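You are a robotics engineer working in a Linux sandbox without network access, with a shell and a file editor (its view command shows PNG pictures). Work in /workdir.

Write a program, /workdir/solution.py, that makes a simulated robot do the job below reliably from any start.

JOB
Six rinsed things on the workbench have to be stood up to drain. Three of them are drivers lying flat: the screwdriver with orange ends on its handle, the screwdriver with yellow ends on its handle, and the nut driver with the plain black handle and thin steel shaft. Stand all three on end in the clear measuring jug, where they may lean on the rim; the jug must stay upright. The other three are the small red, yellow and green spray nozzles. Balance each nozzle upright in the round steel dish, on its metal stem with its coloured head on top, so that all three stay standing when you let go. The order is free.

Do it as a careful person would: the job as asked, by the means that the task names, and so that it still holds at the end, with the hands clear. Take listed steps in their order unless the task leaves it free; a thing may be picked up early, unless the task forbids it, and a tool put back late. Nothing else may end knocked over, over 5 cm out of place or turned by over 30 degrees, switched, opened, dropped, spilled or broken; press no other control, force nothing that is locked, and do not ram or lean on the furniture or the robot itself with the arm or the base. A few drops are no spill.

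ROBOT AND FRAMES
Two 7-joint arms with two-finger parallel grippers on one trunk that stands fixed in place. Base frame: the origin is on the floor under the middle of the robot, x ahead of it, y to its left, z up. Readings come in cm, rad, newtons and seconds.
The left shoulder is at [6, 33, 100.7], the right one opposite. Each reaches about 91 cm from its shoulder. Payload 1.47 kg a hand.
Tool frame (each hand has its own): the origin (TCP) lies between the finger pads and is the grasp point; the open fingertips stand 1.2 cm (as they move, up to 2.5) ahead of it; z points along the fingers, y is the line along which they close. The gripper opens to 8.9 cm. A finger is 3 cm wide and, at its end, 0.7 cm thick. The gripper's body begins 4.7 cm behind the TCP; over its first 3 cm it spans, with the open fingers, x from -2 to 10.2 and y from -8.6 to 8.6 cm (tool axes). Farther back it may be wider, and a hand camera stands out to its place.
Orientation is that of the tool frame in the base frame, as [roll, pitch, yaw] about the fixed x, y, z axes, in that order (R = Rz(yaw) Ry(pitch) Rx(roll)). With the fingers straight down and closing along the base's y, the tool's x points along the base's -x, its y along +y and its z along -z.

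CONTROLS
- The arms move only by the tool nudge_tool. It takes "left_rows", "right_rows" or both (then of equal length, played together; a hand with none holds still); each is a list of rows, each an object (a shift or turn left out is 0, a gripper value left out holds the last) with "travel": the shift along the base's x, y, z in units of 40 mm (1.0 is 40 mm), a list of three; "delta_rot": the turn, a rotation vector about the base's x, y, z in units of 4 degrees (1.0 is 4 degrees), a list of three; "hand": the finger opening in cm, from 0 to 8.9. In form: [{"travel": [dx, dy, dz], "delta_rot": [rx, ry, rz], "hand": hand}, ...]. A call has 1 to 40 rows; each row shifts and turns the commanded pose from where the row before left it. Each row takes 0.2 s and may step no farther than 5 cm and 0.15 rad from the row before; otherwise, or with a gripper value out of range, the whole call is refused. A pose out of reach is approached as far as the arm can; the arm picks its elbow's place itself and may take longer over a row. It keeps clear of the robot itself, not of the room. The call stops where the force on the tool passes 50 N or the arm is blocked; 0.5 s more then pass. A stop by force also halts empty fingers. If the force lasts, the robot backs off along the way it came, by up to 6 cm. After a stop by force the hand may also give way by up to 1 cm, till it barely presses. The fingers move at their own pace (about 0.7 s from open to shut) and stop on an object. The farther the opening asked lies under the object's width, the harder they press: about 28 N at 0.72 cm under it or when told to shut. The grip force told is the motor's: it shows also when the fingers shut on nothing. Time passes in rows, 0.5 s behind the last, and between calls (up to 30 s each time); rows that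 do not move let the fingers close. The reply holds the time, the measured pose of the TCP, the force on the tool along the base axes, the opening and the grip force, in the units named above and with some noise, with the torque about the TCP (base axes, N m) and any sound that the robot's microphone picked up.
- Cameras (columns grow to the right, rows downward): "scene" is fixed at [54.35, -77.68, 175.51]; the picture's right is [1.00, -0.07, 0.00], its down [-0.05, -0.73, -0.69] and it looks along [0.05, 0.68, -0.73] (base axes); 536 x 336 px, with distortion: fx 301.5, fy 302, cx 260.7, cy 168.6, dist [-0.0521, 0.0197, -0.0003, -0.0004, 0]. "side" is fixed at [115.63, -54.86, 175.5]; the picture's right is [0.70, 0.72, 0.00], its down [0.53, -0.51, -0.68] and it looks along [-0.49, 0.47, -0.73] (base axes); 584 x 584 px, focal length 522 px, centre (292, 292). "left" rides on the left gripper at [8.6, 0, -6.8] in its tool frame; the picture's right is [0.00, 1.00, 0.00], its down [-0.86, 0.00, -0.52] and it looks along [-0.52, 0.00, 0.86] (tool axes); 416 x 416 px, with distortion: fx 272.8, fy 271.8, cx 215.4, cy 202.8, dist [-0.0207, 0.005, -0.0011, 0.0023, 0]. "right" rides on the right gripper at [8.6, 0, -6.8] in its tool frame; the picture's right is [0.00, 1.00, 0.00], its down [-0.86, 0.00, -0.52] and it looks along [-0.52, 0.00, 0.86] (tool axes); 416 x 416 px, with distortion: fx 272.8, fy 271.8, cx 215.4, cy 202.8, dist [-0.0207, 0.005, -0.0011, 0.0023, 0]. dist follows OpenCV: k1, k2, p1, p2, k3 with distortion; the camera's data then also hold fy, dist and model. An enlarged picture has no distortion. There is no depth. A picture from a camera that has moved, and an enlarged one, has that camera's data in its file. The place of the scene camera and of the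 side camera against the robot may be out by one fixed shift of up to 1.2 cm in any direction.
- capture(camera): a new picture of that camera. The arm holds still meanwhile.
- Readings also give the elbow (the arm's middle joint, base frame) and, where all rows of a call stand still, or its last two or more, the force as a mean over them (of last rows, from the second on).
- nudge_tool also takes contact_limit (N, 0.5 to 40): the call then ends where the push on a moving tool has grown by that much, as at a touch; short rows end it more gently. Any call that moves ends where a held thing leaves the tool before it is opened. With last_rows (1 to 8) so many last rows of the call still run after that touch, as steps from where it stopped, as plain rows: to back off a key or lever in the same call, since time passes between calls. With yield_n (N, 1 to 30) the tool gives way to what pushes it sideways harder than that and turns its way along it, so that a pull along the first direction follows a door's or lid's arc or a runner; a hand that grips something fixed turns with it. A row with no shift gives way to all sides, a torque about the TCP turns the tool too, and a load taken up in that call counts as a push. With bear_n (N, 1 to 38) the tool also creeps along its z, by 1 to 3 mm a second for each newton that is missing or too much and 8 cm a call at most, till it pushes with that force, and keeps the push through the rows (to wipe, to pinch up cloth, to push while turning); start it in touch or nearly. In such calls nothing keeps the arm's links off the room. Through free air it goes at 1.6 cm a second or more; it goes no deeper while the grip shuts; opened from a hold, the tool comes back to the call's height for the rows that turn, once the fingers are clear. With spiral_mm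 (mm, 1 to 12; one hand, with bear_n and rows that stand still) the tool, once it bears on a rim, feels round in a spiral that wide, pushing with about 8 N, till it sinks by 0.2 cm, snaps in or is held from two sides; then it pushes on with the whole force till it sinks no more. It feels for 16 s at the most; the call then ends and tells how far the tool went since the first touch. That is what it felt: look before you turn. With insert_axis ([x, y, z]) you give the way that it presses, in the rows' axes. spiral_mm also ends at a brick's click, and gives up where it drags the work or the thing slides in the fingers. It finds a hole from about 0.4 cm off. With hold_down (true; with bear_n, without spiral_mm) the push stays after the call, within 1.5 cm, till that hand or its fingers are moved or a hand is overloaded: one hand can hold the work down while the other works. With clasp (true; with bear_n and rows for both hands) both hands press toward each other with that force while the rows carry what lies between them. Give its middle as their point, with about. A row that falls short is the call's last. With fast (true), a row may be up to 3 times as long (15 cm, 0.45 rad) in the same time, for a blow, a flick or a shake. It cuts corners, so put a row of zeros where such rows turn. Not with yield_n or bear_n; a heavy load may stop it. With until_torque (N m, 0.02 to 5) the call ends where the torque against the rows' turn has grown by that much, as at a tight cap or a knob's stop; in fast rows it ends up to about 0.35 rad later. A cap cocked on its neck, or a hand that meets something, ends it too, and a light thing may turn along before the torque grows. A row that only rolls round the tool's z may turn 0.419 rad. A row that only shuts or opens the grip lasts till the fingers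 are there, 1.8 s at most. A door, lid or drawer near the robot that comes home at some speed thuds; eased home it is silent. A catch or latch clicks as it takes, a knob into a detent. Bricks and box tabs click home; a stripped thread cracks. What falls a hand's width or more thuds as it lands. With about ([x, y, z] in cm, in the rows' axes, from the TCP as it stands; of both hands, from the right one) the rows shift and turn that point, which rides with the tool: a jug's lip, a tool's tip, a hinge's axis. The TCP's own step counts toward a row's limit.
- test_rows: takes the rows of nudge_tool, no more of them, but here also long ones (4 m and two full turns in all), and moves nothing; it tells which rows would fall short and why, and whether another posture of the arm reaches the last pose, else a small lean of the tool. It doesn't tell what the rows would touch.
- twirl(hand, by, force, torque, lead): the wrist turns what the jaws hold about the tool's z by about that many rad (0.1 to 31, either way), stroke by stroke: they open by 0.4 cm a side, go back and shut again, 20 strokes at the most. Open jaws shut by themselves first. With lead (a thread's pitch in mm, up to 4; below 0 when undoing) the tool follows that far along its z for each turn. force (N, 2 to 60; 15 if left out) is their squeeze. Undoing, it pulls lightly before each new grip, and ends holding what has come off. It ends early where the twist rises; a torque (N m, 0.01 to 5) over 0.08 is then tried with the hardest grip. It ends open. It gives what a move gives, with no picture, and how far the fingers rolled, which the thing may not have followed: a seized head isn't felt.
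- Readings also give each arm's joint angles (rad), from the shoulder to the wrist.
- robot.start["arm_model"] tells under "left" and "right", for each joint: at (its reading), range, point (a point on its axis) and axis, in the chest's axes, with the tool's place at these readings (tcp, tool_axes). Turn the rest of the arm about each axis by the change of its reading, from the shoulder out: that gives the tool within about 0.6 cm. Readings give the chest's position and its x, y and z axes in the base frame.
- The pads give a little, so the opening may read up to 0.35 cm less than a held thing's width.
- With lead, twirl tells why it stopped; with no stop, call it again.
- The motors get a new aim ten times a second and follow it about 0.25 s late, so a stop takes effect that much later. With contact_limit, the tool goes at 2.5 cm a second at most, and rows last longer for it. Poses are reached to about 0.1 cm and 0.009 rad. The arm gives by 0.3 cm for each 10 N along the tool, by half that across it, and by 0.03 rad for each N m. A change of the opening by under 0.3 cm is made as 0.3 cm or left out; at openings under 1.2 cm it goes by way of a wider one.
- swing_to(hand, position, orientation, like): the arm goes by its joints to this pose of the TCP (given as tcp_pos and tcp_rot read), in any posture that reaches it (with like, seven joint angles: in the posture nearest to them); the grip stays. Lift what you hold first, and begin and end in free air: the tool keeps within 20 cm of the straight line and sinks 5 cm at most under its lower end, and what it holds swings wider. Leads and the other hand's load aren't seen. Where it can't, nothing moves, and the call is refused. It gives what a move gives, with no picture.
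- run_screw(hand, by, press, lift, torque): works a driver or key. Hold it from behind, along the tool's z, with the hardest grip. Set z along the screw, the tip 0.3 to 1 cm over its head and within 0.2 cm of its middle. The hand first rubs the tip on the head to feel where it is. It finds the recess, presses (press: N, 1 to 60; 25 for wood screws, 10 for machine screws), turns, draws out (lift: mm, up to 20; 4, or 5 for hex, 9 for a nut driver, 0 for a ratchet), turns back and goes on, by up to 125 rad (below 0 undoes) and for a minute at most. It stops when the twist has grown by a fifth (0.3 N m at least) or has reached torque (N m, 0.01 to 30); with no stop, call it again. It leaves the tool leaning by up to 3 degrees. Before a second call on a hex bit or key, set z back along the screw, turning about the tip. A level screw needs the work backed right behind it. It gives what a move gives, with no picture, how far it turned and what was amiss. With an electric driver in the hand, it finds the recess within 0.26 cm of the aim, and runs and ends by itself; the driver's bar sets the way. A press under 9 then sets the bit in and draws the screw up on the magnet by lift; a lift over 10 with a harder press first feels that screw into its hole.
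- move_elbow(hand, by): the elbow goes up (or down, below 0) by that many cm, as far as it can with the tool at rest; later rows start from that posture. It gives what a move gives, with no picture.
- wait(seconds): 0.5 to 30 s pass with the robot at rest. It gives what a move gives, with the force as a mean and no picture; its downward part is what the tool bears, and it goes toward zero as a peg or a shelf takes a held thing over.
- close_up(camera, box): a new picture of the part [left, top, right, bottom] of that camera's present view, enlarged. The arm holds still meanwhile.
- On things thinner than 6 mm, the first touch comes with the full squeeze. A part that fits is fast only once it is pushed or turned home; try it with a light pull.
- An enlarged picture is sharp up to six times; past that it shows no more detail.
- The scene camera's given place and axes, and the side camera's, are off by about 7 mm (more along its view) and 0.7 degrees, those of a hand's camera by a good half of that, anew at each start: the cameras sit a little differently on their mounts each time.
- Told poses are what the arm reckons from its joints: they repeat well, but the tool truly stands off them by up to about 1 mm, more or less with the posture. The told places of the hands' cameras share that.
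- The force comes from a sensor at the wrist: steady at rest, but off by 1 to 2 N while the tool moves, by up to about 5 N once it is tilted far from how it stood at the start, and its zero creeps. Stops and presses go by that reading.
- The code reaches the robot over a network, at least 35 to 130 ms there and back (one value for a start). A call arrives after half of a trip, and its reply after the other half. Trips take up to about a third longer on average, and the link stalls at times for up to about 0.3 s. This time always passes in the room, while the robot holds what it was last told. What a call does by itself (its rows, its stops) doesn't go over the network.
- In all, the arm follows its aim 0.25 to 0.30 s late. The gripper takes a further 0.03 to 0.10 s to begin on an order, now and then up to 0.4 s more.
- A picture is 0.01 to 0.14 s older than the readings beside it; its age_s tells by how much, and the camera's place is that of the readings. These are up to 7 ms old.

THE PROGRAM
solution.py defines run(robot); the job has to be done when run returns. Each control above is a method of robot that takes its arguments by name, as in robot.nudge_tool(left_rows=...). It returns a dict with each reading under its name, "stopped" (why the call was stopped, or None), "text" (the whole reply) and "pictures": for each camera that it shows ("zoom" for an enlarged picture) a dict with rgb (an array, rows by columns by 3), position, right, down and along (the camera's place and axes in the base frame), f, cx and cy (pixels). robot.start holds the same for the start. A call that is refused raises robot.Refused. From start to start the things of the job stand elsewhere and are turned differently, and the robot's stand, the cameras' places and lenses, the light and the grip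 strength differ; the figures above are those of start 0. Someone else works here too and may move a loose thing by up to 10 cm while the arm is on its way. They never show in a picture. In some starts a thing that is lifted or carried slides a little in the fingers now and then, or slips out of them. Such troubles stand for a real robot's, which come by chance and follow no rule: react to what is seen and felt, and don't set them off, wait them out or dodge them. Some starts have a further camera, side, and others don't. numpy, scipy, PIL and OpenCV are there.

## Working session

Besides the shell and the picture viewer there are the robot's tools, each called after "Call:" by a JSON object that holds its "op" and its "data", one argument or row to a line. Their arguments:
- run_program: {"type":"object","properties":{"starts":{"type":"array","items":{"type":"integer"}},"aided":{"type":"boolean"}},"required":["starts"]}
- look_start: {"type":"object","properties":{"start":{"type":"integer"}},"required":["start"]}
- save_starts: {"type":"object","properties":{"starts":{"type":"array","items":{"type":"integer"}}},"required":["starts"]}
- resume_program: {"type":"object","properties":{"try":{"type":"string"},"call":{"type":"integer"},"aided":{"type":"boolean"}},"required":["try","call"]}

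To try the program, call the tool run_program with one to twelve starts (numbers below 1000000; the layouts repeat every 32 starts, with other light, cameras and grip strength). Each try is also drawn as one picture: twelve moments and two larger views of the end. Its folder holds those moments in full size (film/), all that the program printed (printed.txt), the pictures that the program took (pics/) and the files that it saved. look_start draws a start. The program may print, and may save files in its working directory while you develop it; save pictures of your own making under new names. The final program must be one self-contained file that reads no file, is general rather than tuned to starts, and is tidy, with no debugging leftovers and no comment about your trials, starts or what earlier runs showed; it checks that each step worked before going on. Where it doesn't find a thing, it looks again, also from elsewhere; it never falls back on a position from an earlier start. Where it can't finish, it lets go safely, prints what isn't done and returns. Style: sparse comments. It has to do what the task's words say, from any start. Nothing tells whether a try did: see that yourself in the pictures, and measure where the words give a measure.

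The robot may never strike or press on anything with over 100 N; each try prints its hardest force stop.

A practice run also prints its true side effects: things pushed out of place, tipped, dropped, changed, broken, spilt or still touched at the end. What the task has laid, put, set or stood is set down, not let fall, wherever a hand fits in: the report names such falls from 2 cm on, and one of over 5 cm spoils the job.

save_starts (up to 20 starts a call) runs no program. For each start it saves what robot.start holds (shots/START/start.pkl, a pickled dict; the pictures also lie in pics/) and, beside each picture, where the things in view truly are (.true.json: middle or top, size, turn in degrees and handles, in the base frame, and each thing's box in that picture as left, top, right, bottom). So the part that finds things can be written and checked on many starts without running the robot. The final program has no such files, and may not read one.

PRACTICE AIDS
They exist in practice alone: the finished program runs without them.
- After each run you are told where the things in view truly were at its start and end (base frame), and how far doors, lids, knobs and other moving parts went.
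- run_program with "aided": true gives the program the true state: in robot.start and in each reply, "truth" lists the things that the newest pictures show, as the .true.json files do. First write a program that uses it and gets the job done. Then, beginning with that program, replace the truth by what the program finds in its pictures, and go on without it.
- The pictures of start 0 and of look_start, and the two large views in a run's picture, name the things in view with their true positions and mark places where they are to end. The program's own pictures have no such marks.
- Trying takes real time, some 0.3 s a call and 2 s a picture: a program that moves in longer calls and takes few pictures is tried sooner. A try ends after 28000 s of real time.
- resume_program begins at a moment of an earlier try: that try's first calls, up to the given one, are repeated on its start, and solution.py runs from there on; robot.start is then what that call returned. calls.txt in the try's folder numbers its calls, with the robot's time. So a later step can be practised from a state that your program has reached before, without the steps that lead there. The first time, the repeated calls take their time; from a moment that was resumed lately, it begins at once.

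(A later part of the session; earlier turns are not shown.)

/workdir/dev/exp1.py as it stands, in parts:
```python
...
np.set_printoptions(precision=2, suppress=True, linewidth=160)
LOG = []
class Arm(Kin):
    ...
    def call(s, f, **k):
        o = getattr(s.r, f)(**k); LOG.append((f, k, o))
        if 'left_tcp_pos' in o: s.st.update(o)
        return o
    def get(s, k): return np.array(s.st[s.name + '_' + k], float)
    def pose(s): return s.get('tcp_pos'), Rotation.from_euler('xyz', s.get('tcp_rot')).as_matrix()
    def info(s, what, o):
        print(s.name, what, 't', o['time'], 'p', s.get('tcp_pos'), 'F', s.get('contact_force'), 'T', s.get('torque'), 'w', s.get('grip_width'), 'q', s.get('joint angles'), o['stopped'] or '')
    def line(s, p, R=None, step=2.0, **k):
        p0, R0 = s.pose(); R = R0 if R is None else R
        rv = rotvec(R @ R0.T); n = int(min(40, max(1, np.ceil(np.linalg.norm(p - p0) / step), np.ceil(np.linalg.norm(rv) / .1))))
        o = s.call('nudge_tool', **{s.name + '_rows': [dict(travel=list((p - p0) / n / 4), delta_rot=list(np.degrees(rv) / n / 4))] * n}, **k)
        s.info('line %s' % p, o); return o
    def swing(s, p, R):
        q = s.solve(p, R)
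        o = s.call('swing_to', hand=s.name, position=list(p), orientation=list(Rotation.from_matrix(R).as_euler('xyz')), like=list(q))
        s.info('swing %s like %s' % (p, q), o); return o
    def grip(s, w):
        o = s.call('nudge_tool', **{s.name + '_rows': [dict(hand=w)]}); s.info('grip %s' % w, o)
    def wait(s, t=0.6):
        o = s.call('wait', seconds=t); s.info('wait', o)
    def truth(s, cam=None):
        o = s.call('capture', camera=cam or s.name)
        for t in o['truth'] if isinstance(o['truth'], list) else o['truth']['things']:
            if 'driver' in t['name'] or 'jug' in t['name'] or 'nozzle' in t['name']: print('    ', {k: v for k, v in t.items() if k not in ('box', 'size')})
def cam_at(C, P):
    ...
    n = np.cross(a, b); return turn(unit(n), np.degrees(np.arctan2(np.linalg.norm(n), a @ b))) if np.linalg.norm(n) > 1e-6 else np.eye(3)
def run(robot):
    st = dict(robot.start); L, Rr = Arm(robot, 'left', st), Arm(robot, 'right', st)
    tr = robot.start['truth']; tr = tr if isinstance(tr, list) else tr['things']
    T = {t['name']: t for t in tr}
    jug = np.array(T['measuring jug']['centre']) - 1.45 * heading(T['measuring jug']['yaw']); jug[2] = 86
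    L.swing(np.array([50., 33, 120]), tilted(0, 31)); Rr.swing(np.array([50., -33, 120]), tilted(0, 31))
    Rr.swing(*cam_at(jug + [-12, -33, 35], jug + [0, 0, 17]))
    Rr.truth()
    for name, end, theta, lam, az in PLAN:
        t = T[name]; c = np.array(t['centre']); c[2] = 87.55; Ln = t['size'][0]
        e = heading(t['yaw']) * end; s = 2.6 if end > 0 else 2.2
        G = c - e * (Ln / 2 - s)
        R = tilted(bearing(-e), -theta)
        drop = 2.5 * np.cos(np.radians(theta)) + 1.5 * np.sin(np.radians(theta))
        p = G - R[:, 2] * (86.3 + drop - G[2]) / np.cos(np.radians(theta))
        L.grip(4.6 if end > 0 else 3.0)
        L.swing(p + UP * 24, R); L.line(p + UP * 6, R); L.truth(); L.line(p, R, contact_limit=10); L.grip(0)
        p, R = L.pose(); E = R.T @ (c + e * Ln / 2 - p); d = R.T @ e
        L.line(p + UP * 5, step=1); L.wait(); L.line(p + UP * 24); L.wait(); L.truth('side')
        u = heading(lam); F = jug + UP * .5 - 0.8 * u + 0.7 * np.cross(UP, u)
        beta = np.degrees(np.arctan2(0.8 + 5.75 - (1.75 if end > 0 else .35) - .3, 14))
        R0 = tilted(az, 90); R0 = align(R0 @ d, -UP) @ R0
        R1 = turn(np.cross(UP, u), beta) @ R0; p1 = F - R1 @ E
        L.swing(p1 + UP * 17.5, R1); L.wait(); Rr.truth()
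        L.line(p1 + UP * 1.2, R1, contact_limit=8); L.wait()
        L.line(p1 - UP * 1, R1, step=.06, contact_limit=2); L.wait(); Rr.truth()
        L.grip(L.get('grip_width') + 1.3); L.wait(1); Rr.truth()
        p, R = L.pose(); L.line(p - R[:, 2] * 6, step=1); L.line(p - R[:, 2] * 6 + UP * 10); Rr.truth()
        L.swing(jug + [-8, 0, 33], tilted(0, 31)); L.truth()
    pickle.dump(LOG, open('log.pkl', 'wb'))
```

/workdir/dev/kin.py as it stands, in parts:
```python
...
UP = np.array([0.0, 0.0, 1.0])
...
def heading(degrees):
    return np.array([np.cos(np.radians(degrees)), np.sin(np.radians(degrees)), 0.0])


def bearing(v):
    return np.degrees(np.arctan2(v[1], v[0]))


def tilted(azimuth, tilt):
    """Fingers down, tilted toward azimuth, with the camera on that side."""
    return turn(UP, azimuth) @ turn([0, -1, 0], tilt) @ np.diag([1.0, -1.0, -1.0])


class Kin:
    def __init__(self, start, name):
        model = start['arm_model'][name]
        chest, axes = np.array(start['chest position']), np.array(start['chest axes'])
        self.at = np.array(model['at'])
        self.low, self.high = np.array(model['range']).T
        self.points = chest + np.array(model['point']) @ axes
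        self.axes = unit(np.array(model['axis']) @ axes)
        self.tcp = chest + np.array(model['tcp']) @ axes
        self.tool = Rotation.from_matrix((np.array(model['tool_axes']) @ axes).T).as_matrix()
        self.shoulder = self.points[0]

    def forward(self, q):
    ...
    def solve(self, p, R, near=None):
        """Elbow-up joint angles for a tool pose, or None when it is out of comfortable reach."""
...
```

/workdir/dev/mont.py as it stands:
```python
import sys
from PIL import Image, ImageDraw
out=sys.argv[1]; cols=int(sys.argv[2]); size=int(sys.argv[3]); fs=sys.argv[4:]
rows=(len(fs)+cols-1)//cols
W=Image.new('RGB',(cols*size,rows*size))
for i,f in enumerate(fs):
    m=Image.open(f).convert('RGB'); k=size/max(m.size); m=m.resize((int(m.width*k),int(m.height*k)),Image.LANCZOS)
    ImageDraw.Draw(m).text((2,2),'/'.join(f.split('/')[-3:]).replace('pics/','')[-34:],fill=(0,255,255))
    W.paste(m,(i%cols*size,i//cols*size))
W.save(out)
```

```bash
cd /workdir; grep -v "^     {" runs/005_start5/printed.txt | head -14 | cut -c1-260
```

```text
left swing [ 50.  33. 120.] like [ 0.   -0.5  -0.    2.05 -0.    1.05  0.  ] t 3.6 p [ 50.01  33.06 119.97] F [ 0.5 -0.1 -0.2] T [-0.01  0.03  0.02] w 8.88 q [-0.02 -0.49  0.01  2.05  0.01  1.05 -0.01] 
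right swing [ 50. -33. 120.] like [-0.   -0.5   0.    2.05  0.    1.05 -0.  ] t 7.2 p [ 50.   -33.01 119.98] F [-0.7  0.5  0.4] T [-0.08 -0.05 -0.04] w 8.88 q [ 0.   -0.5  -0.    2.05  0.    1.05 -0.  ] 
right swing [ 62.05 -16.13 112.89] like [-0.15  0.15  0.05  2.03  1.76  1.41 -2.2 ] t 10.4 p [ 62.05 -16.15 112.87] F [-1.1 -0.7  2.8] T [-0.39  0.16 -0.14] w 8.88 q [-0.09  0.15 -0.02  2.03  1.77  1.41 -2.2 ] 
left grip 4.6 t 11.7 p [ 50.02  33.03 119.99] F [ 0.5 -0.4 -0.4] T [0.03 0.02 0.05] w 4.56 q [-0.02 -0.49  0.01  2.05  0.01  1.05 -0.01] 
left swing [ 61.63  24.   113.2 ] like [ 0.56 -0.04 -0.36  1.77 -0.12  0.98 -2.89] t 15.8 p [ 61.65  23.98 113.27] F [ 0.6 -0.3 -0.4] T [0.03 0.04 0.03] w 4.56 q [ 0.44 -0.04 -0.25  1.77 -0.11  0.98 -2.91] 
left line [61.63 24.   95.2 ] t 18.4 p [61.59 24.02 95.05] F [ 0.2 -0.5 -0.3] T [0.06 0.01 0.04] w 4.56 q [ 0.41  0.08 -0.24  2.16 -0.12  0.48 -2.87] 
left line [61.63 24.   89.2 ] t 21.5 p [61.63 24.01 89.24] F [ 0.1  0.  -0.1] T [-0.01  0.    0.  ] w 4.56 q [ 0.5   0.19 -0.33  2.22 -0.05  0.31 -2.91] 
left grip 0 t 23.0 p [61.62 24.01 89.25] F [ 0.  -0.4 -0.2] T [ 0.03 -0.02  0.03] w 3.36 q [ 0.5   0.19 -0.33  2.22 -0.05  0.31 -2.91] 
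left line [61.62 24.01 94.25] t 24.6 p [61.66 23.99 94.2 ] F [ 0.5 -0.2 -1.5] T [0.01 0.09 0.03] w 3.36 q [ 0.5   0.1  -0.33  2.17 -0.1   0.46 -2.89] 
left wait t 25.8 p [61.68 24.   94.24] F [ 0.5 -0.1 -1.5] T [0.   0.08 0.01] w 3.36 q [ 0.5   0.1  -0.33  2.17 -0.1   0.46 -2.89] 
left line [ 61.62  24.01 113.25] t 28.4 p [ 61.54  23.98 113.2 ] F [ 1.  -0.3 -1.1] T [0.02 0.16 0.03] w 3.36 q [ 0.49 -0.04 -0.3   1.77 -0.11  0.99 -2.91] 
left wait t 29.6 p [ 61.54  23.99 113.22] F [ 0.9 -0.2 -1.2] T [0.01 0.14 0.02] w 3.36 q [ 0.49 -0.04 -0.3   1.77 -0.11  0.99 -2.91] 
Traceback (most recent call last):
```

```bash
cd /workdir; cat runs/005_start5/calls.txt | tail -4; python3 - <<'E'
k=open('dev/kin.py').read(); e=open('dev/exp1.py').read()
e=e[:e.index('def run(')]
e+='''
def run(robot):
    print([k for k in robot.start])
    import pickle
    st0 = dict(robot.start)
    if 'arm_model' not in robot.start: robot.start['arm_model'] = MODEL
    for k,v in EXTRA.items(): robot.start.setdefault(k,v)
    st = dict(robot.start); L, Rr = Arm(robot, 'left', st), Arm(robot, 'right', st)
    L.wait()
    q0=L.get('joint angles'); q1=np.array([0.24,0.31,0.09,1.31,0.47,0.76,-0.87])
    def tr(f, like=True):
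        p,R=L.forward(q0+(q1-q0)*f)[:2]
        try:
            o=L.call('swing_to',hand='left',position=list(p),orientation=list(Rotation.from_matrix(R).as_euler('xyz')),**({'like':list(q0+(q1-q0)*f)} if like else {})); L.info('ok %s'%f,o)
        except robot.Refused as e: print(f,'refused',e)
    tr(1); tr(.5); tr(.75); tr(1)
    Rr.swing(np.array([50., -33, 120]), tilted(0, 31))
    tr(1); tr(0); tr(1)
'''
import pickle
st=pickle.load(open('shots/5/start.pkl','rb'))
open('solution.py','w').write(k+e+'\nMODEL=%r\nEXTRA=%r\n'%(st['arm_model'],{a:st[a] for a in('chest position','chest axes')}))
E
```

```text
12 25.8 s wait
13 28.4 s nudge_tool
14 29.6 s wait
15 29.7 s capture
```

Call:
{"op": "resume_program", "data": {
  "try": "runs/005_start5",
  "call": 14
}}

```text
start 5: the program ran to its end; ended at 41 s after 9 calls; force stops 0; side effects: screwdriver is still touched; picture: runs/006_start5/film.png
truly, at the start (base frame, cm): cross screwdriver middle [70.0, 24.0, 87.5], turned 0.0 degrees; measuring jug middle [70.3, 10.7, 93.2], turned 148.0 degrees; flat screwdriver middle [70.0, 30.0, 87.5], turned 0.0 degrees; nut driver middle [66.2, 44.7, 87.5], turned -88.0 degrees; spray nozzle middle [75.9, -40.8, 87.5], turned 168.0 degrees; steel parts dish middle [69.8, -15.3, 88.1], turned -100.0 degrees; spray nozzle middle [81.4, -45.4, 87.5], turned 123.0 degrees; spray nozzle middle [63.5, -32.3, 87.5], turned 7.0 degrees
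truly, at the end (base frame, cm): cross screwdriver middle [72.4, 7.1, 113.2], turned 100.0 degrees; measuring jug middle [70.3, 10.7, 93.2], turned 148.0 degrees; flat screwdriver middle [70.0, 30.0, 87.5], turned 0.0 degrees; nut driver middle [66.2, 44.7, 87.5], turned -88.0 degrees; spray nozzle middle [75.9, -40.8, 87.5], turned 168.0 degrees; steel parts dish middle [69.8, -15.3, 88.1], turned -100.0 degrees; spray nozzle middle [81.4, -45.4, 87.5], turned 123.0 degrees; spray nozzle middle [63.5, -32.3, 87.5], turned 7.0 degrees; on button middle [91.6, -1.2, 121.4], slid to -0.0 (shut 0.0, open 0.4); off button middle [91.6, -1.2, 119.4], slid to -0.0 (shut 0.0, open 0.4); relief valve middle [98.0, 16.1, 114.4], turned 0.0 degrees; brass blanking plug middle [98.5, 18.3, 120.8], turned 0.0 degrees; wheel middle [89.3, 1.6, 96.2], turned to -0.0 degrees (shut 0.0, open 360.0); coupler sleeve middle [91.8, 31.8, 120.9], slid to -0.0 (shut 0.0, open 0.5); pressure washer middle [107.5, 12.1, 131.5], turned -90.0 degrees; warning tag middle [98.9, -15.6, 109.9], turned to -0.0 degrees (shut 0.0, open 80.0)
truly, parts that move: coupler sleeve slides from 0 (shut) to 5 (open) mm: -0 at the start, -0 to -0 on the way, -0 at the end; off button slides from 0 (shut) to 4 (open) mm: -0 at the start, -0 to -0 on the way, -0 at the end; on button slides from 0 (shut) to 4 (open) mm: -0 at the start, -0 to -0 on the way, -0 at the end; wheel turns from 0 (shut) to 360 (open) degrees: -0 at the start, -0 to -0 on the way, -0 at the end; warning tag turns from 0 (shut) to 80 (open) degrees: -0 at the start, -0 to -0 on the way, -0 at the end
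['stopped', 'text', 'time', 'left_tcp_pos', 'left_tcp_rot', 'left_contact_force', 'left_mean force', 'left_torque', 'left_grip_width', 'left_gripper_force', 'left_joint angles', 'left_elbow', 'right_tcp_pos', 'right_tcp_rot', 'right_contact_force', 'right_mean force', 'right_torque', 'right_grip_width', 'right_gripper_force', 'right_joint angles', 'right_elbow', 'chest position', 'chest axes', 'pictures', 'arm_model']
left wait t 30.8 p [ 61.53  24.01 113.2 ] F [ 1.1 -0.1 -1.2] T [0.01 0.17 0.02] w 3.36 q [ 0.49 -0.04 -0.3   1.77 -0.11  0.99 -2.91] 
1 refused it found no way there; nothing moved
left ok 0.5 t 32.8 p [ 67.2   13.67 117.27] F [ 0.5  0.5 -1.1] T [-0.11  0.09 -0.05] w 3.36 q [ 0.39  0.13 -0.14  1.54  0.18  0.87 -1.89] 
left ok 0.75 t 34.2 p [ 69.64   9.23 119.45] F [ 0.2  0.9 -0.9] T [-0.15  0.04 -0.07] w 3.36 q [ 0.3   0.22  0.    1.42  0.32  0.82 -1.37] 
left ok 1 t 35.6 p [ 71.88   5.82 121.9 ] F [ 0.   0.9 -0.3] T [-0.07  0.08 -0.09] w 3.36 q [ 0.25  0.31  0.07  1.31  0.47  0.76 -0.87] 
right swing [ 50. -33. 120.] like [-0.   -0.5   0.    2.05  0.    1.05 -0.  ] t 38.9 p [ 50.   -32.99 120.03] F [-1.1  0.3  0.4] T [-0.04 -0.1  -0.02] w 8.88 q [-0.   -0.5   0.    2.05 -0.    1.04  0.  ] 
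left ok 1 t 39.7 p [ 71.86   5.82 121.86] F [-0.1  1.3 -0.8] T [-0.15  0.01 -0.11] w 3.36 q [ 0.26  0.31  0.07  1.31  0.47  0.76 -0.87] 
0 refused it found no way there; nothing moved
left ok 1 t 40.5 p [ 71.86   5.82 121.87] F [-0.1  1.2 -0.8] T [-0.14  0.02 -0.1 ] w 3.36 q [ 0.26  0.31  0.07  1.31  0.47  0.76 -0.87]
```

```bash
cd /workdir; python3 - <<'E'
e=open('dev/exp1.py').read()
i=e.index('    def swing(s'); j=e.index('    def grip(')
e=e[:i]+'''    def swing(s, p, R, parts=1):
        q = s.solve(p, R); q0 = s.get('joint angles')
        for k in range(1, parts + 1):
            qk = q0 + (q - q0) * k / parts
            pk, Rk = (p, R) if k == parts else s.forward(qk)[:2]
            try:
                o = s.call('swing_to', hand=s.name, position=list(pk), orientation=list(Rotation.from_matrix(Rk).as_euler('xyz')), like=list(qk))
            except s.r.Refused as e:
                print('refused', e); o = s.line(pk, Rk)
        s.info('swing %s like %s' % (p, q), o); return o
'''+e[j:]
e=e.replace("L.swing(p1 + UP * 17.5, R1);","L.swing(p1 + UP * 17.5, R1, 4);")
e=e.replace("if 'driver' in t['name'] or 'jug' in t['name'] or 'nozzle' in t['name']: print('    ', {k: v for k, v in t.items() if k not in ('box', 'size')})","if ('driver' in t['name'] or 'jug' in t['name']) and t != SEEN.get(t['name'], {}) | {'box': t['box']}: SEEN[t['name']] = t; print('    ', t['name'], [v for k, v in t.items() if k not in ('box', 'size', 'name')])").replace("LOG = []","LOG = []; SEEN = {}")
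e=e.replace("print(s.name, what, 't', o['time'], 'p', s.get('tcp_pos'), 'F', s.get('contact_force'), 'T', s.get('torque'), 'w', s.get('grip_width'), 'q', s.get('joint angles'), o['stopped'] or '')","open('full.txt','a').write(' '.join(map(str,(s.name, what, 't', o['time'], 'p', s.get('tcp_pos'), 'F', s.get('contact_force'), 'T', s.get('torque'), 'w', s.get('grip_width'), 'q', s.get('joint angles'), o['stopped'] or '')))+'\\n'); o['stopped'] and print(what, o['stopped'], s.get('tcp_pos'), s.get('contact_force'))")
open('dev/exp1.py','w').write(e)
E
cat dev/kin.py dev/exp1.py > solution.py; echo "PLAN=[('cross screwdriver',1,25,-80,-50),('flat screwdriver',1,25,30,-30),('nut driver',1,20,140,-75)]" >> solution.py
```

```text
(no output)
```

Call:
{"op": "run_program", "data": {
  "starts": [5],
  "aided": true
}}

```text
start 5: the program crashed; ended at 11 s after 4 calls; force stops 0; side effects: none; picture: runs/007_start5/film.png
truly, at the start (base frame, cm): cross screwdriver middle [70.0, 24.0, 87.5], turned 0.0 degrees; measuring jug middle [70.3, 10.7, 93.2], turned 148.0 degrees; flat screwdriver middle [70.0, 30.0, 87.5], turned 0.0 degrees; nut driver middle [66.2, 44.7, 87.5], turned -88.0 degrees; spray nozzle middle [75.9, -40.8, 87.5], turned 168.0 degrees; steel parts dish middle [69.8, -15.3, 88.1], turned -100.0 degrees; spray nozzle middle [81.4, -45.4, 87.5], turned 123.0 degrees; spray nozzle middle [63.5, -32.3, 87.5], turned 7.0 degrees
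truly, at the end (base frame, cm): cross screwdriver middle [70.0, 24.0, 87.5], turned 0.0 degrees; measuring jug middle [70.3, 10.7, 93.2], turned 148.0 degrees; flat screwdriver middle [70.0, 30.0, 87.5], turned 0.0 degrees; nut driver middle [66.2, 44.7, 87.5], turned -88.0 degrees; spray nozzle middle [75.9, -40.8, 87.5], turned 168.0 degrees; steel parts dish middle [69.8, -15.3, 88.1], turned -100.0 degrees; spray nozzle middle [81.4, -45.4, 87.5], turned 123.0 degrees; spray nozzle middle [63.5, -32.3, 87.5], turned 7.0 degrees; off button middle [91.6, -1.2, 119.4], slid to -0.0 (shut 0.0, open 0.4); on button middle [91.6, -1.2, 121.4], slid to -0.0 (shut 0.0, open 0.4); wheel middle [89.3, 1.6, 96.2], turned to -0.0 degrees (shut 0.0, open 360.0); warning tag middle [98.9, -15.6, 109.9], turned to -0.0 degrees (shut 0.0, open 80.0); coupler sleeve middle [91.8, 31.8, 120.9], slid to -0.0 (shut 0.0, open 0.5)
truly, parts that move: coupler sleeve slides from 0 (shut) to 5 (open) mm: -0 at the start, -0 to -0 on the way, -0 at the end; off button slides from 0 (shut) to 4 (open) mm: -0 at the start, -0 to -0 on the way, -0 at the end; on button slides from 0 (shut) to 4 (open) mm: -0 at the start, -0 to -0 on the way, -0 at the end; wheel turns from 0 (shut) to 360 (open) degrees: -0 at the start, -0 to -0 on the way, -0 at the end; warning tag turns from 0 (shut) to 80 (open) degrees: -0 at the start, -0 to -0 on the way, -0 at the end
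Traceback (most recent call last):
  File "solution.py", line 135, in run
    Rr.truth()
    ~~~~~~~~^^
  File "solution.py", line 121, in truth
    if ('driver' in t['name'] or 'jug' in t['name']) and t != SEEN.get(t['name'], {}) | {'box': t['box']}: SEEN[t['name']] = t; print('    ', t['name'], [v for k, v in t.items() if k not in ('box', 'size', 'name')])
                                                                                                ~^^^^^^^
KeyError: 'box'
```

```bash
cd /workdir; python3 - <<'E'
e=open('dev/exp1.py').read()
e=e.replace("t != SEEN.get(t['name'], {}) | {'box': t['box']}","t['centre'] != SEEN.get(t['name'], {}).get('centre')")
open('dev/exp1.py','w').write(e)
E
cat dev/kin.py dev/exp1.py > solution.py; echo "PLAN=[('cross screwdriver',1,25,-80,-50),('flat screwdriver',1,25,30,-30),('nut driver',1,20,140,-75)]" >> solution.py
```

```text
(no output)
```

Call:
{"op": "run_program", "data": {
  "starts": [5],
  "aided": true
}}

```text
start 5: the program crashed; ended at 108 s after 65 calls; force stops 0; side effects: none; picture: runs/008_start5/film.png
truly, at the start (base frame, cm): cross screwdriver middle [70.0, 24.0, 87.5], turned 0.0 degrees; measuring jug middle [70.3, 10.7, 93.2], turned 148.0 degrees; flat screwdriver middle [70.0, 30.0, 87.5], turned 0.0 degrees; nut driver middle [66.2, 44.7, 87.5], turned -88.0 degrees; spray nozzle middle [75.9, -40.8, 87.5], turned 168.0 degrees; steel parts dish middle [69.8, -15.3, 88.1], turned -100.0 degrees; spray nozzle middle [81.4, -45.4, 87.5], turned 123.0 degrees; spray nozzle middle [63.5, -32.3, 87.5], turned 7.0 degrees
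truly, at the end (base frame, cm): cross screwdriver middle [72.5, 7.6, 96.4], turned 100.0 degrees; measuring jug middle [70.3, 10.7, 93.2], turned 148.0 degrees; flat screwdriver middle [73.3, 11.8, 96.8], turned -149.0 degrees; nut driver middle [66.2, 44.7, 87.5], turned -88.0 degrees; spray nozzle middle [75.9, -40.8, 87.5], turned 168.0 degrees; steel parts dish middle [69.8, -15.3, 88.1], turned -100.0 degrees; spray nozzle middle [81.4, -45.4, 87.5], turned 123.0 degrees; spray nozzle middle [63.5, -32.3, 87.5], turned 7.0 degrees; off button middle [91.6, -1.2, 119.4], slid to -0.0 (shut 0.0, open 0.4); on button middle [91.6, -1.2, 121.4], slid to -0.0 (shut 0.0, open 0.4); wheel middle [89.3, 1.6, 96.2], turned to -0.0 degrees (shut 0.0, open 360.0); relief valve middle [98.0, 16.1, 114.4], turned 0.0 degrees; coupler sleeve middle [91.8, 31.8, 120.9], slid to -0.0 (shut 0.0, open 0.5); brass blanking plug middle [98.5, 18.3, 120.8], turned 0.0 degrees; warning tag middle [98.9, -15.6, 109.9], turned to -0.0 degrees (shut 0.0, open 80.0); new valve middle [83.6, 18.8, 86.9], turned 65.0 degrees
truly, parts that move: coupler sleeve slides from 0 (shut) to 5 (open) mm: -0 at the start, -0 to -0 on the way, -0 at the end; off button slides from 0 (shut) to 4 (open) mm: -0 at the start, -0 to -0 on the way, -0 at the end; on button slides from 0 (shut) to 4 (open) mm: -0 at the start, -0 to -0 on the way, -0 at the end; wheel turns from 0 (shut) to 360 (open) degrees: -0 at the start, -0 to -0 on the way, -0 at the end; warning tag turns from 0 (shut) to 80 (open) degrees: -0 at the start, -0 to -0 on the way, -0 at the end; pressure knob turns from 0 (shut) to 330 (open) degrees: 0 at the start, 0 to 0 on the way, 0 at the end
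     cross screwdriver [[70.0, 24.0, 87.5], 0.0, 0, [86.0, 89.1], [[64.4, 24.0, 87.5]]]
     measuring jug [[70.3, 10.7, 93.2], 148.0, 0, [86.0, 100.5], [[63.4, 14.9, 94.0]]]
     flat screwdriver [[70.0, 30.0, 87.5], 0.0, 0, [86.0, 89.1], [[64.0, 30.0, 87.5]]]
     nut driver [[66.2, 44.7, 87.5], -88.0, 0, [86.0, 89.0], [[66.0, 51.5, 87.5]]]
     cross screwdriver [[70.1, 23.9, 111.5], 1.0, 0, [109.9, 113.1], [[64.4, 23.9, 111.5]]]
     cross screwdriver [[72.5, 7.8, 113.5], 101.0, 75, [103.1, 123.9], [[72.9, 6.0, 118.8]]]
line [ 72.06   6.43 103.65] stopped in row 15 (left hand): the force on the tool changed by as much as was asked; the commanded pose now lies on the row's line, as far along as the tool got [ 72.09   6.41 105.11] [0.3 1.2 0.4]
     cross screwdriver [[72.5, 7.7, 96.4], 101.0, 75, [86.0, 106.8], [[72.9, 6.0, 101.8]]]
     cross screwdriver [[72.5, 7.6, 96.4], 100.0, 73, [86.0, 106.7], [[72.8, 5.7, 101.7]]]
     flat screwdriver [[70.1, 29.9, 111.6], 0.0, 0, [110.0, 113.1], [[64.0, 30.0, 111.5]]]
     flat screwdriver [[73.2, 11.7, 114.0], -152.0, 82, [103.1, 124.8], [[74.9, 12.6, 119.7]]]
line [ 74.27  13.93 104.42] stopped in row 19 (left hand): the force on the tool changed by as much as was asked; the commanded pose now lies on the row's line, as far along as the tool got [ 74.24  13.92 105.8 ] [0.3 1.7 0.4]
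     flat screwdriver [[73.2, 11.7, 96.8], -150.0, 82, [86.0, 107.7], [[74.8, 12.5, 102.6]]]
     flat screwdriver [[73.3, 11.8, 96.8], -149.0, 82, [85.9, 107.6], [[75.0, 12.8, 102.5]]]
Traceback (most recent call last):
  File "solution.py", line 144, in run
    L.swing(p + UP * 24, R); L.line(p + UP * 6, R); L.truth(); L.line(p, R, contact_limit=10); L.grip(0)
    ~~~~~~~^^^^^^^^^^^^^^^^
  File "solution.py", line 107, in swing
    qk = q0 + (q - q0) * k / parts
               ~~^~~~
TypeError: unsupported operand type(s) for -: 'NoneType' and 'float'
```

```bash
cd /workdir; sed -n 10,24p runs/008_start5/full.txt | cut -c1-230; P=runs/008_start5/pics; python3 dev/mont.py m.png 4 400 $(ls $P/*.png | grep -v 000_ | grep -v side)
```

```text
left wait t 25.6 p [61.63 23.98 94.15] F [ 0.7 -0.2 -1.4] T [0.01 0.11 0.02] w 3.36 q [ 0.5   0.1  -0.33  2.17 -0.1   0.45 -2.88] 
left line [ 61.59  23.97 113.18] t 28.3 p [ 61.57  23.96 113.11] F [ 0.3 -0.2 -1.1] T [0.01 0.08 0.02] w 3.36 q [ 0.49 -0.04 -0.29  1.77 -0.11  0.98 -2.91] 
left wait t 29.4 p [ 61.56  23.96 113.18] F [ 0.2 -0.2 -1.2] T [0.01 0.05 0.02] w 3.36 q [ 0.49 -0.04 -0.29  1.77 -0.11  0.99 -2.91] 
left swing [ 72.06   6.43 122.15] like [ 0.24  0.31  0.08  1.29  0.46  0.78 -0.87] t 35.1 p [ 72.1    6.45 122.19] F [ 0.1  1.3 -0.9] T [-0.16  0.02 -0.11] w 3.36 q [ 0.24  0.31  0.07  1.3   0.47  0.77 -0.87] 
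left wait t 36.3 p [ 72.06   6.41 122.17] F [ 0.2  1.  -0.8] T [-0.12  0.04 -0.1 ] w 3.36 q [ 0.24  0.31  0.07  1.3   0.47  0.77 -0.87] 
left line [ 72.06   6.43 105.85] t 43.4 p [ 72.04   6.46 105.85] F [-0.1  1.  -1.1] T [-0.16  0.   -0.08] w 3.36 q [ 0.17  0.34  0.2   1.69  0.73  0.39 -1.21] 
left wait t 44.6 p [ 72.05   6.45 105.87] F [-0.1  1.4 -1. ] T [-0.18  0.   -0.11] w 3.36 q [ 0.17  0.34  0.2   1.69  0.73  0.39 -1.21] 
left line [ 72.06   6.43 103.65] t 48.2 p [ 72.09   6.41 105.11] F [0.3 1.2 0.4] T [-0.09  0.08 -0.12] w 3.36 q [ 0.17  0.35  0.21  1.69  0.75  0.38 -1.23] stopped in row 15 (left hand): the force on the tool changed by as much as
left wait t 49.3 p [ 72.09   6.41 105.11] F [0.3 1.3 0.3] T [-0.11  0.07 -0.13] w 3.36 q [ 0.17  0.35  0.21  1.69  0.75  0.38 -1.23] 
left grip 4.66 t 50.4 p [ 72.06   6.42 105.1 ] F [0.6 1.3 0.4] T [-0.1   0.13 -0.16] w 4.63 q [ 0.17  0.35  0.2   1.69  0.73  0.39 -1.22] 
left wait t 52.0 p [ 72.06   6.42 105.1 ] F [0.6 1.2 0.7] T [-0.08  0.14 -0.15] w 4.63 q [ 0.17  0.35  0.2   1.69  0.74  0.39 -1.22] 
left line [ 68.77   9.61 108.98] t 54.1 p [ 68.79   9.71 108.93] F [-0.2  1.6 -0.2] T [-0.19 -0.01 -0.13] w 4.63 q [ 0.12  0.18  0.2   1.81  0.77  0.46 -1.24] 
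left line [ 68.77   9.61 118.98] t 55.9 p [ 68.73   9.58 118.95] F [0.2 1.2 0.1] T [-0.12  0.06 -0.11] w 4.63 q [ 0.14  0.15  0.15  1.59  0.57  0.68 -1.  ] 
left swing [ 63.53   9.93 119.  ] like [ 0.48  0.14 -0.02  1.42 -0.25  1.09  0.52] t 58.5 p [ 63.56   9.98 118.95] F [ 0.4 -0.1 -0.5] T [-0.01  0.    0.03] w 4.63 q [ 0.41  0.14  0.05  1.43 -0.27  1.09  0.53] 
left grip 4.6 t 59.4 p [ 63.56   9.95 118.94] F [ 0.4 -0.3 -0.5] T [0.01 0.   0.04] w 4.63 q [ 0.41  0.14  0.05  1.43 -0.27  1.09  0.53] 
```

View /workdir/m.png

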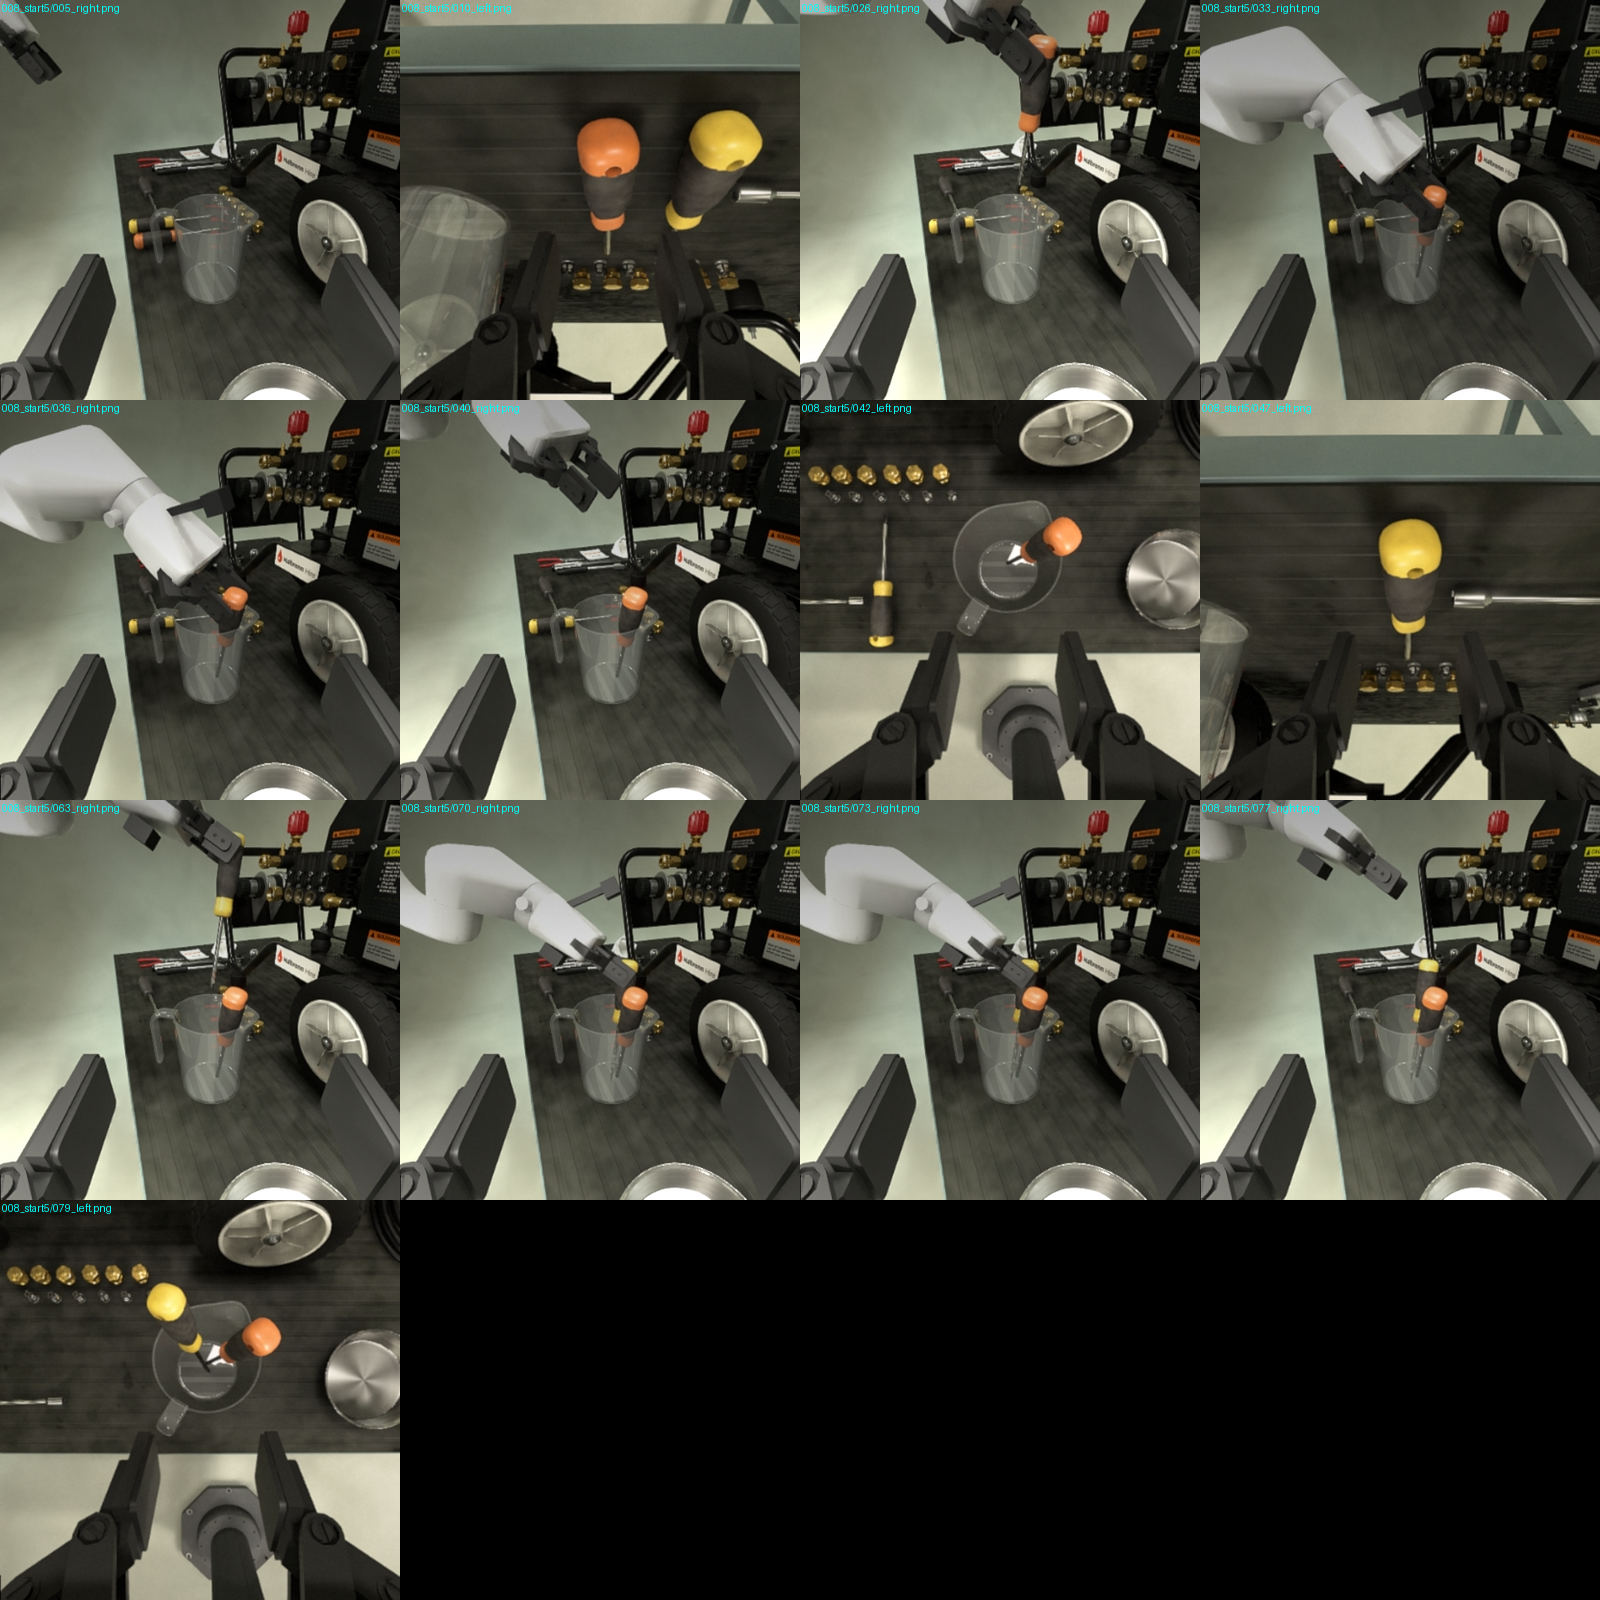

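```bash
cd /workdir; python3 - <<'E'
e=open('dev/exp1.py').read()
e=e.replace("L.swing(p + UP * 24, R); L.line(p + UP * 6, R); L.truth();","L.swing(p + UP * 20, R); L.line(p + UP * 6, R);").replace("L.line(p + UP * 24)","L.line(p + UP * 20)")
e=e.replace("    pickle.dump(LOG","""    L.swing(np.array([50., 33, 120]), tilted(0, 31))
    dish = np.array(T['steel parts dish']['centre']); dish[2] = 86
    A = Rr
    for i, t in enumerate([t for t in tr if t['name'] == 'spray nozzle']):
        c = np.array(t['centre']); c[2] = 88.5
        R = tilted(bearing(c - A.shoulder), 31); p = c - R[:, 2] * 1.5
        A.grip(3.6); A.swing(p + UP * 15, R); A.line(p + UP * 4, R); A.truth(); A.line(p, R, contact_limit=5); A.truth(); A.grip(0); A.truth()
        p, R = A.pose(); G = R.T @ (c - p)
        A.line(p + UP * 6.5)
        g = dish + 2.7 * heading(120 * i + 10) + UP * 2.5
        R1 = tilted(bearing(g - A.shoulder), 31); p1 = g - R1 @ G
        A.line(p1 + UP * 6.5, R1); A.truth(); A.line(p1 + UP * 2.2, R1); A.wait()
        A.line(p1 + UP * 0.2, R1, step=.05, contact_limit=1.5); A.wait(); print('floor', (A.pose()[0] + R1 @ G)[2] - 2.5, A.get('contact_force'))
        A.grip(A.get('grip_width') + 1.0); p, R = A.pose(); A.line(p + UP * 5, step=1)
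        o = A.call('capture', camera='right'); print([(t['centre'], t['tilt']) for t in o['truth'] if t['name'] == 'spray nozzle'])
        A.line(p + UP * 15)
    A.truth()
    pickle.dump(LOG""")
open('dev/exp1.py','w').write(e)
E
cat dev/kin.py dev/exp1.py > solution.py; echo "PLAN=[('cross screwdriver',-1,25,-80,-50),('nut driver',-1,-10,20,-10),('flat screwdriver',-1,25,140,-75)][::2]" >> solution.py
```

```text
(no output)
```

Call:
{"op": "run_program", "data": {
  "starts": [6],
  "aided": true
}}

```text
start 6: the program ran to its end; ended at 195 s after 121 calls; force stops 0; side effects: screwdriver on the floor; flat screwdriver on the floor; picture: runs/009_start6/film.png
truly, at the start (base frame, cm): cross screwdriver middle [65.2, 28.7, 87.5], turned -180.0 degrees; measuring jug middle [66.2, 10.2, 93.2], turned 153.0 degrees; flat screwdriver middle [65.6, 44.7, 87.5], turned -169.0 degrees; nut driver middle [70.0, 36.0, 87.5], turned 0.0 degrees; spray nozzle middle [60.5, -33.2, 87.5], turned -106.0 degrees; steel parts dish middle [76.0, -13.0, 88.1], turned -114.0 degrees; spray nozzle middle [71.7, -27.8, 87.5], turned -115.0 degrees; spray nozzle middle [60.1, -17.7, 87.5], turned -4.0 degrees
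truly, at the end (base frame, cm): measuring jug middle [66.2, 10.2, 93.2], turned 153.0 degrees; flat screwdriver middle [49.7, -13.4, 1.5], turned -38.0 degrees; nut driver middle [70.0, 36.0, 87.5], turned 0.0 degrees; spray nozzle middle [78.7, -12.4, 88.9], turned -90.0 degrees; steel parts dish middle [76.0, -13.0, 88.1], turned -114.0 degrees; spray nozzle middle [74.3, -10.9, 88.9], turned -102.0 degrees; spray nozzle middle [75.1, -15.6, 88.9], turned -5.0 degrees; warning tag middle [98.9, -15.6, 109.9], turned to -0.0 degrees (shut 0.0, open 80.0); wheel middle [89.3, 1.6, 96.2], turned to -0.0 degrees (shut 0.0, open 360.0); off button middle [91.6, -1.2, 119.4], slid to -0.0 (shut 0.0, open 0.4); on button middle [91.6, -1.2, 121.4], slid to -0.0 (shut 0.0, open 0.4); power cord middle [100.5, -30.7, 87.9]; motor fan middle [107.5, -5.1, 117.2], turned to 0.0 degrees (shut 0.0, open 360.0); plastic warning card middle [103.9, -30.8, 87.5], turned -90.0 degrees; new valve middle [83.6, 18.8, 86.9], turned 65.0 degrees; coupler sleeve middle [91.8, 31.8, 120.9], slid to -0.0 (shut 0.0, open 0.5)
truly, parts that move: coupler sleeve slides from 0 (shut) to 5 (open) mm: -0 at the start, -0 to -0 on the way, -0 at the end; off button slides from 0 (shut) to 4 (open) mm: -0 at the start, -0 to -0 on the way, -0 at the end; on button slides from 0 (shut) to 4 (open) mm: -0 at the start, -0 to -0 on the way, -0 at the end; wheel turns from 0 (shut) to 360 (open) degrees: -0 at the start, -0 to -0 on the way, -0 at the end; warning tag turns from 0 (shut) to 80 (open) degrees: -0 at the start, -0 to -0 on the way, -0 at the end; torque setting grip turns from 0 (shut) to 300 (open) degrees: 0 at the start, 0 to 0 on the way, 0 at the end; pressure knob turns from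 0 (shut) to 330 (open) degrees: 0 at the start, 0 to 0 on the way, 0 at the end; test button slides from 0 (shut) to 3 (open) mm: -0 at the start, -0 to -0 on the way, -0 at the end
     cross screwdriver [[65.2, 28.7, 87.5], -180.0, 0, [86.0, 89.1], [[70.9, 28.7, 87.5]]]
     measuring jug [[66.2, 10.2, 93.2], 153.0, 0, [86.0, 100.5], [[59.1, 13.9, 94.0]]]
     flat screwdriver [[65.6, 44.7, 87.5], -169.0, 0, [86.0, 89.1], [[71.5, 45.9, 87.5]]]
     nut driver [[70.0, 36.0, 87.5], 0.0, 0, [86.0, 89.0], [[63.2, 36.0, 87.5]]]
     cross screwdriver [[46.5, 51.0, 10.9], 133.0, 79, [0.6, 21.2], [[48.0, 49.5, 16.1]]]
     cross screwdriver [[56.9, 46.2, 1.5], 149.0, 22, [-0.6, 3.6], [[61.7, 43.2, 1.5]]]
     flat screwdriver [[63.3, 44.3, 100.4], -170.0, 46, [91.5, 109.3], [[67.5, 45.0, 96.1]]]
     flat screwdriver [[65.3, 5.7, 117.5], 115.0, 149, [110.6, 124.4], [[67.5, 1.0, 114.5]]]
     flat screwdriver [[65.0, 4.2, 101.3], 111.0, 165, [97.0, 105.7], [[67.0, -1.3, 99.8]]]
     flat screwdriver [[50.2, -12.8, 1.6], -39.0, 6, [-0.3, 3.4], [[45.5, -9.1, 1.6]]]
     flat screwdriver [[49.7, -13.4, 1.5], -38.0, 22, [-0.6, 3.6], [[44.9, -9.7, 1.5]]]
line [ 77.92 -12.74  90.  ] stopped in row 20 (right hand): the force on the tool changed by as much as was asked; the commanded pose now lies on the row's line, as far along as the tool got [ 77.91 -12.63  91.15] [-0.2 -0.4  0.6]
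floor 87.36460753666476 [ 0.  -0.3  0.5]
[([78.7, -12.4, 88.9], 0), ([71.7, -27.8, 87.5], 0), ([60.1, -17.7, 87.5], 0)]
line [ 73.45 -11.18  90.02] stopped in row 19 (right hand): the force on the tool changed by as much as was asked; the commanded pose now lies on the row's line, as far along as the tool got [ 73.44 -11.18  91.23] [ 0.1 -0.3  0.6]
floor 87.41006259530373 [ 0.3 -0.2  0.6]
[([78.7, -12.4, 88.9], 0), ([74.3, -10.9, 88.9], 0), ([60.1, -17.7, 87.5], 0)]
line [ 74.32 -15.77  89.96] stopped in row 16 (right hand): the force on the tool changed by as much as was asked; the commanded pose now lies on the row's line, as far along as the tool got [ 74.26 -15.76  91.19] [ 0.  -0.3  0.4]
floor 87.43236129484536 [ 0.2 -0.4  0.3]
[([78.7, -12.4, 88.9], 0), ([74.3, -10.9, 88.9], 0), ([75.1, -15.6, 88.9], 0)]
```

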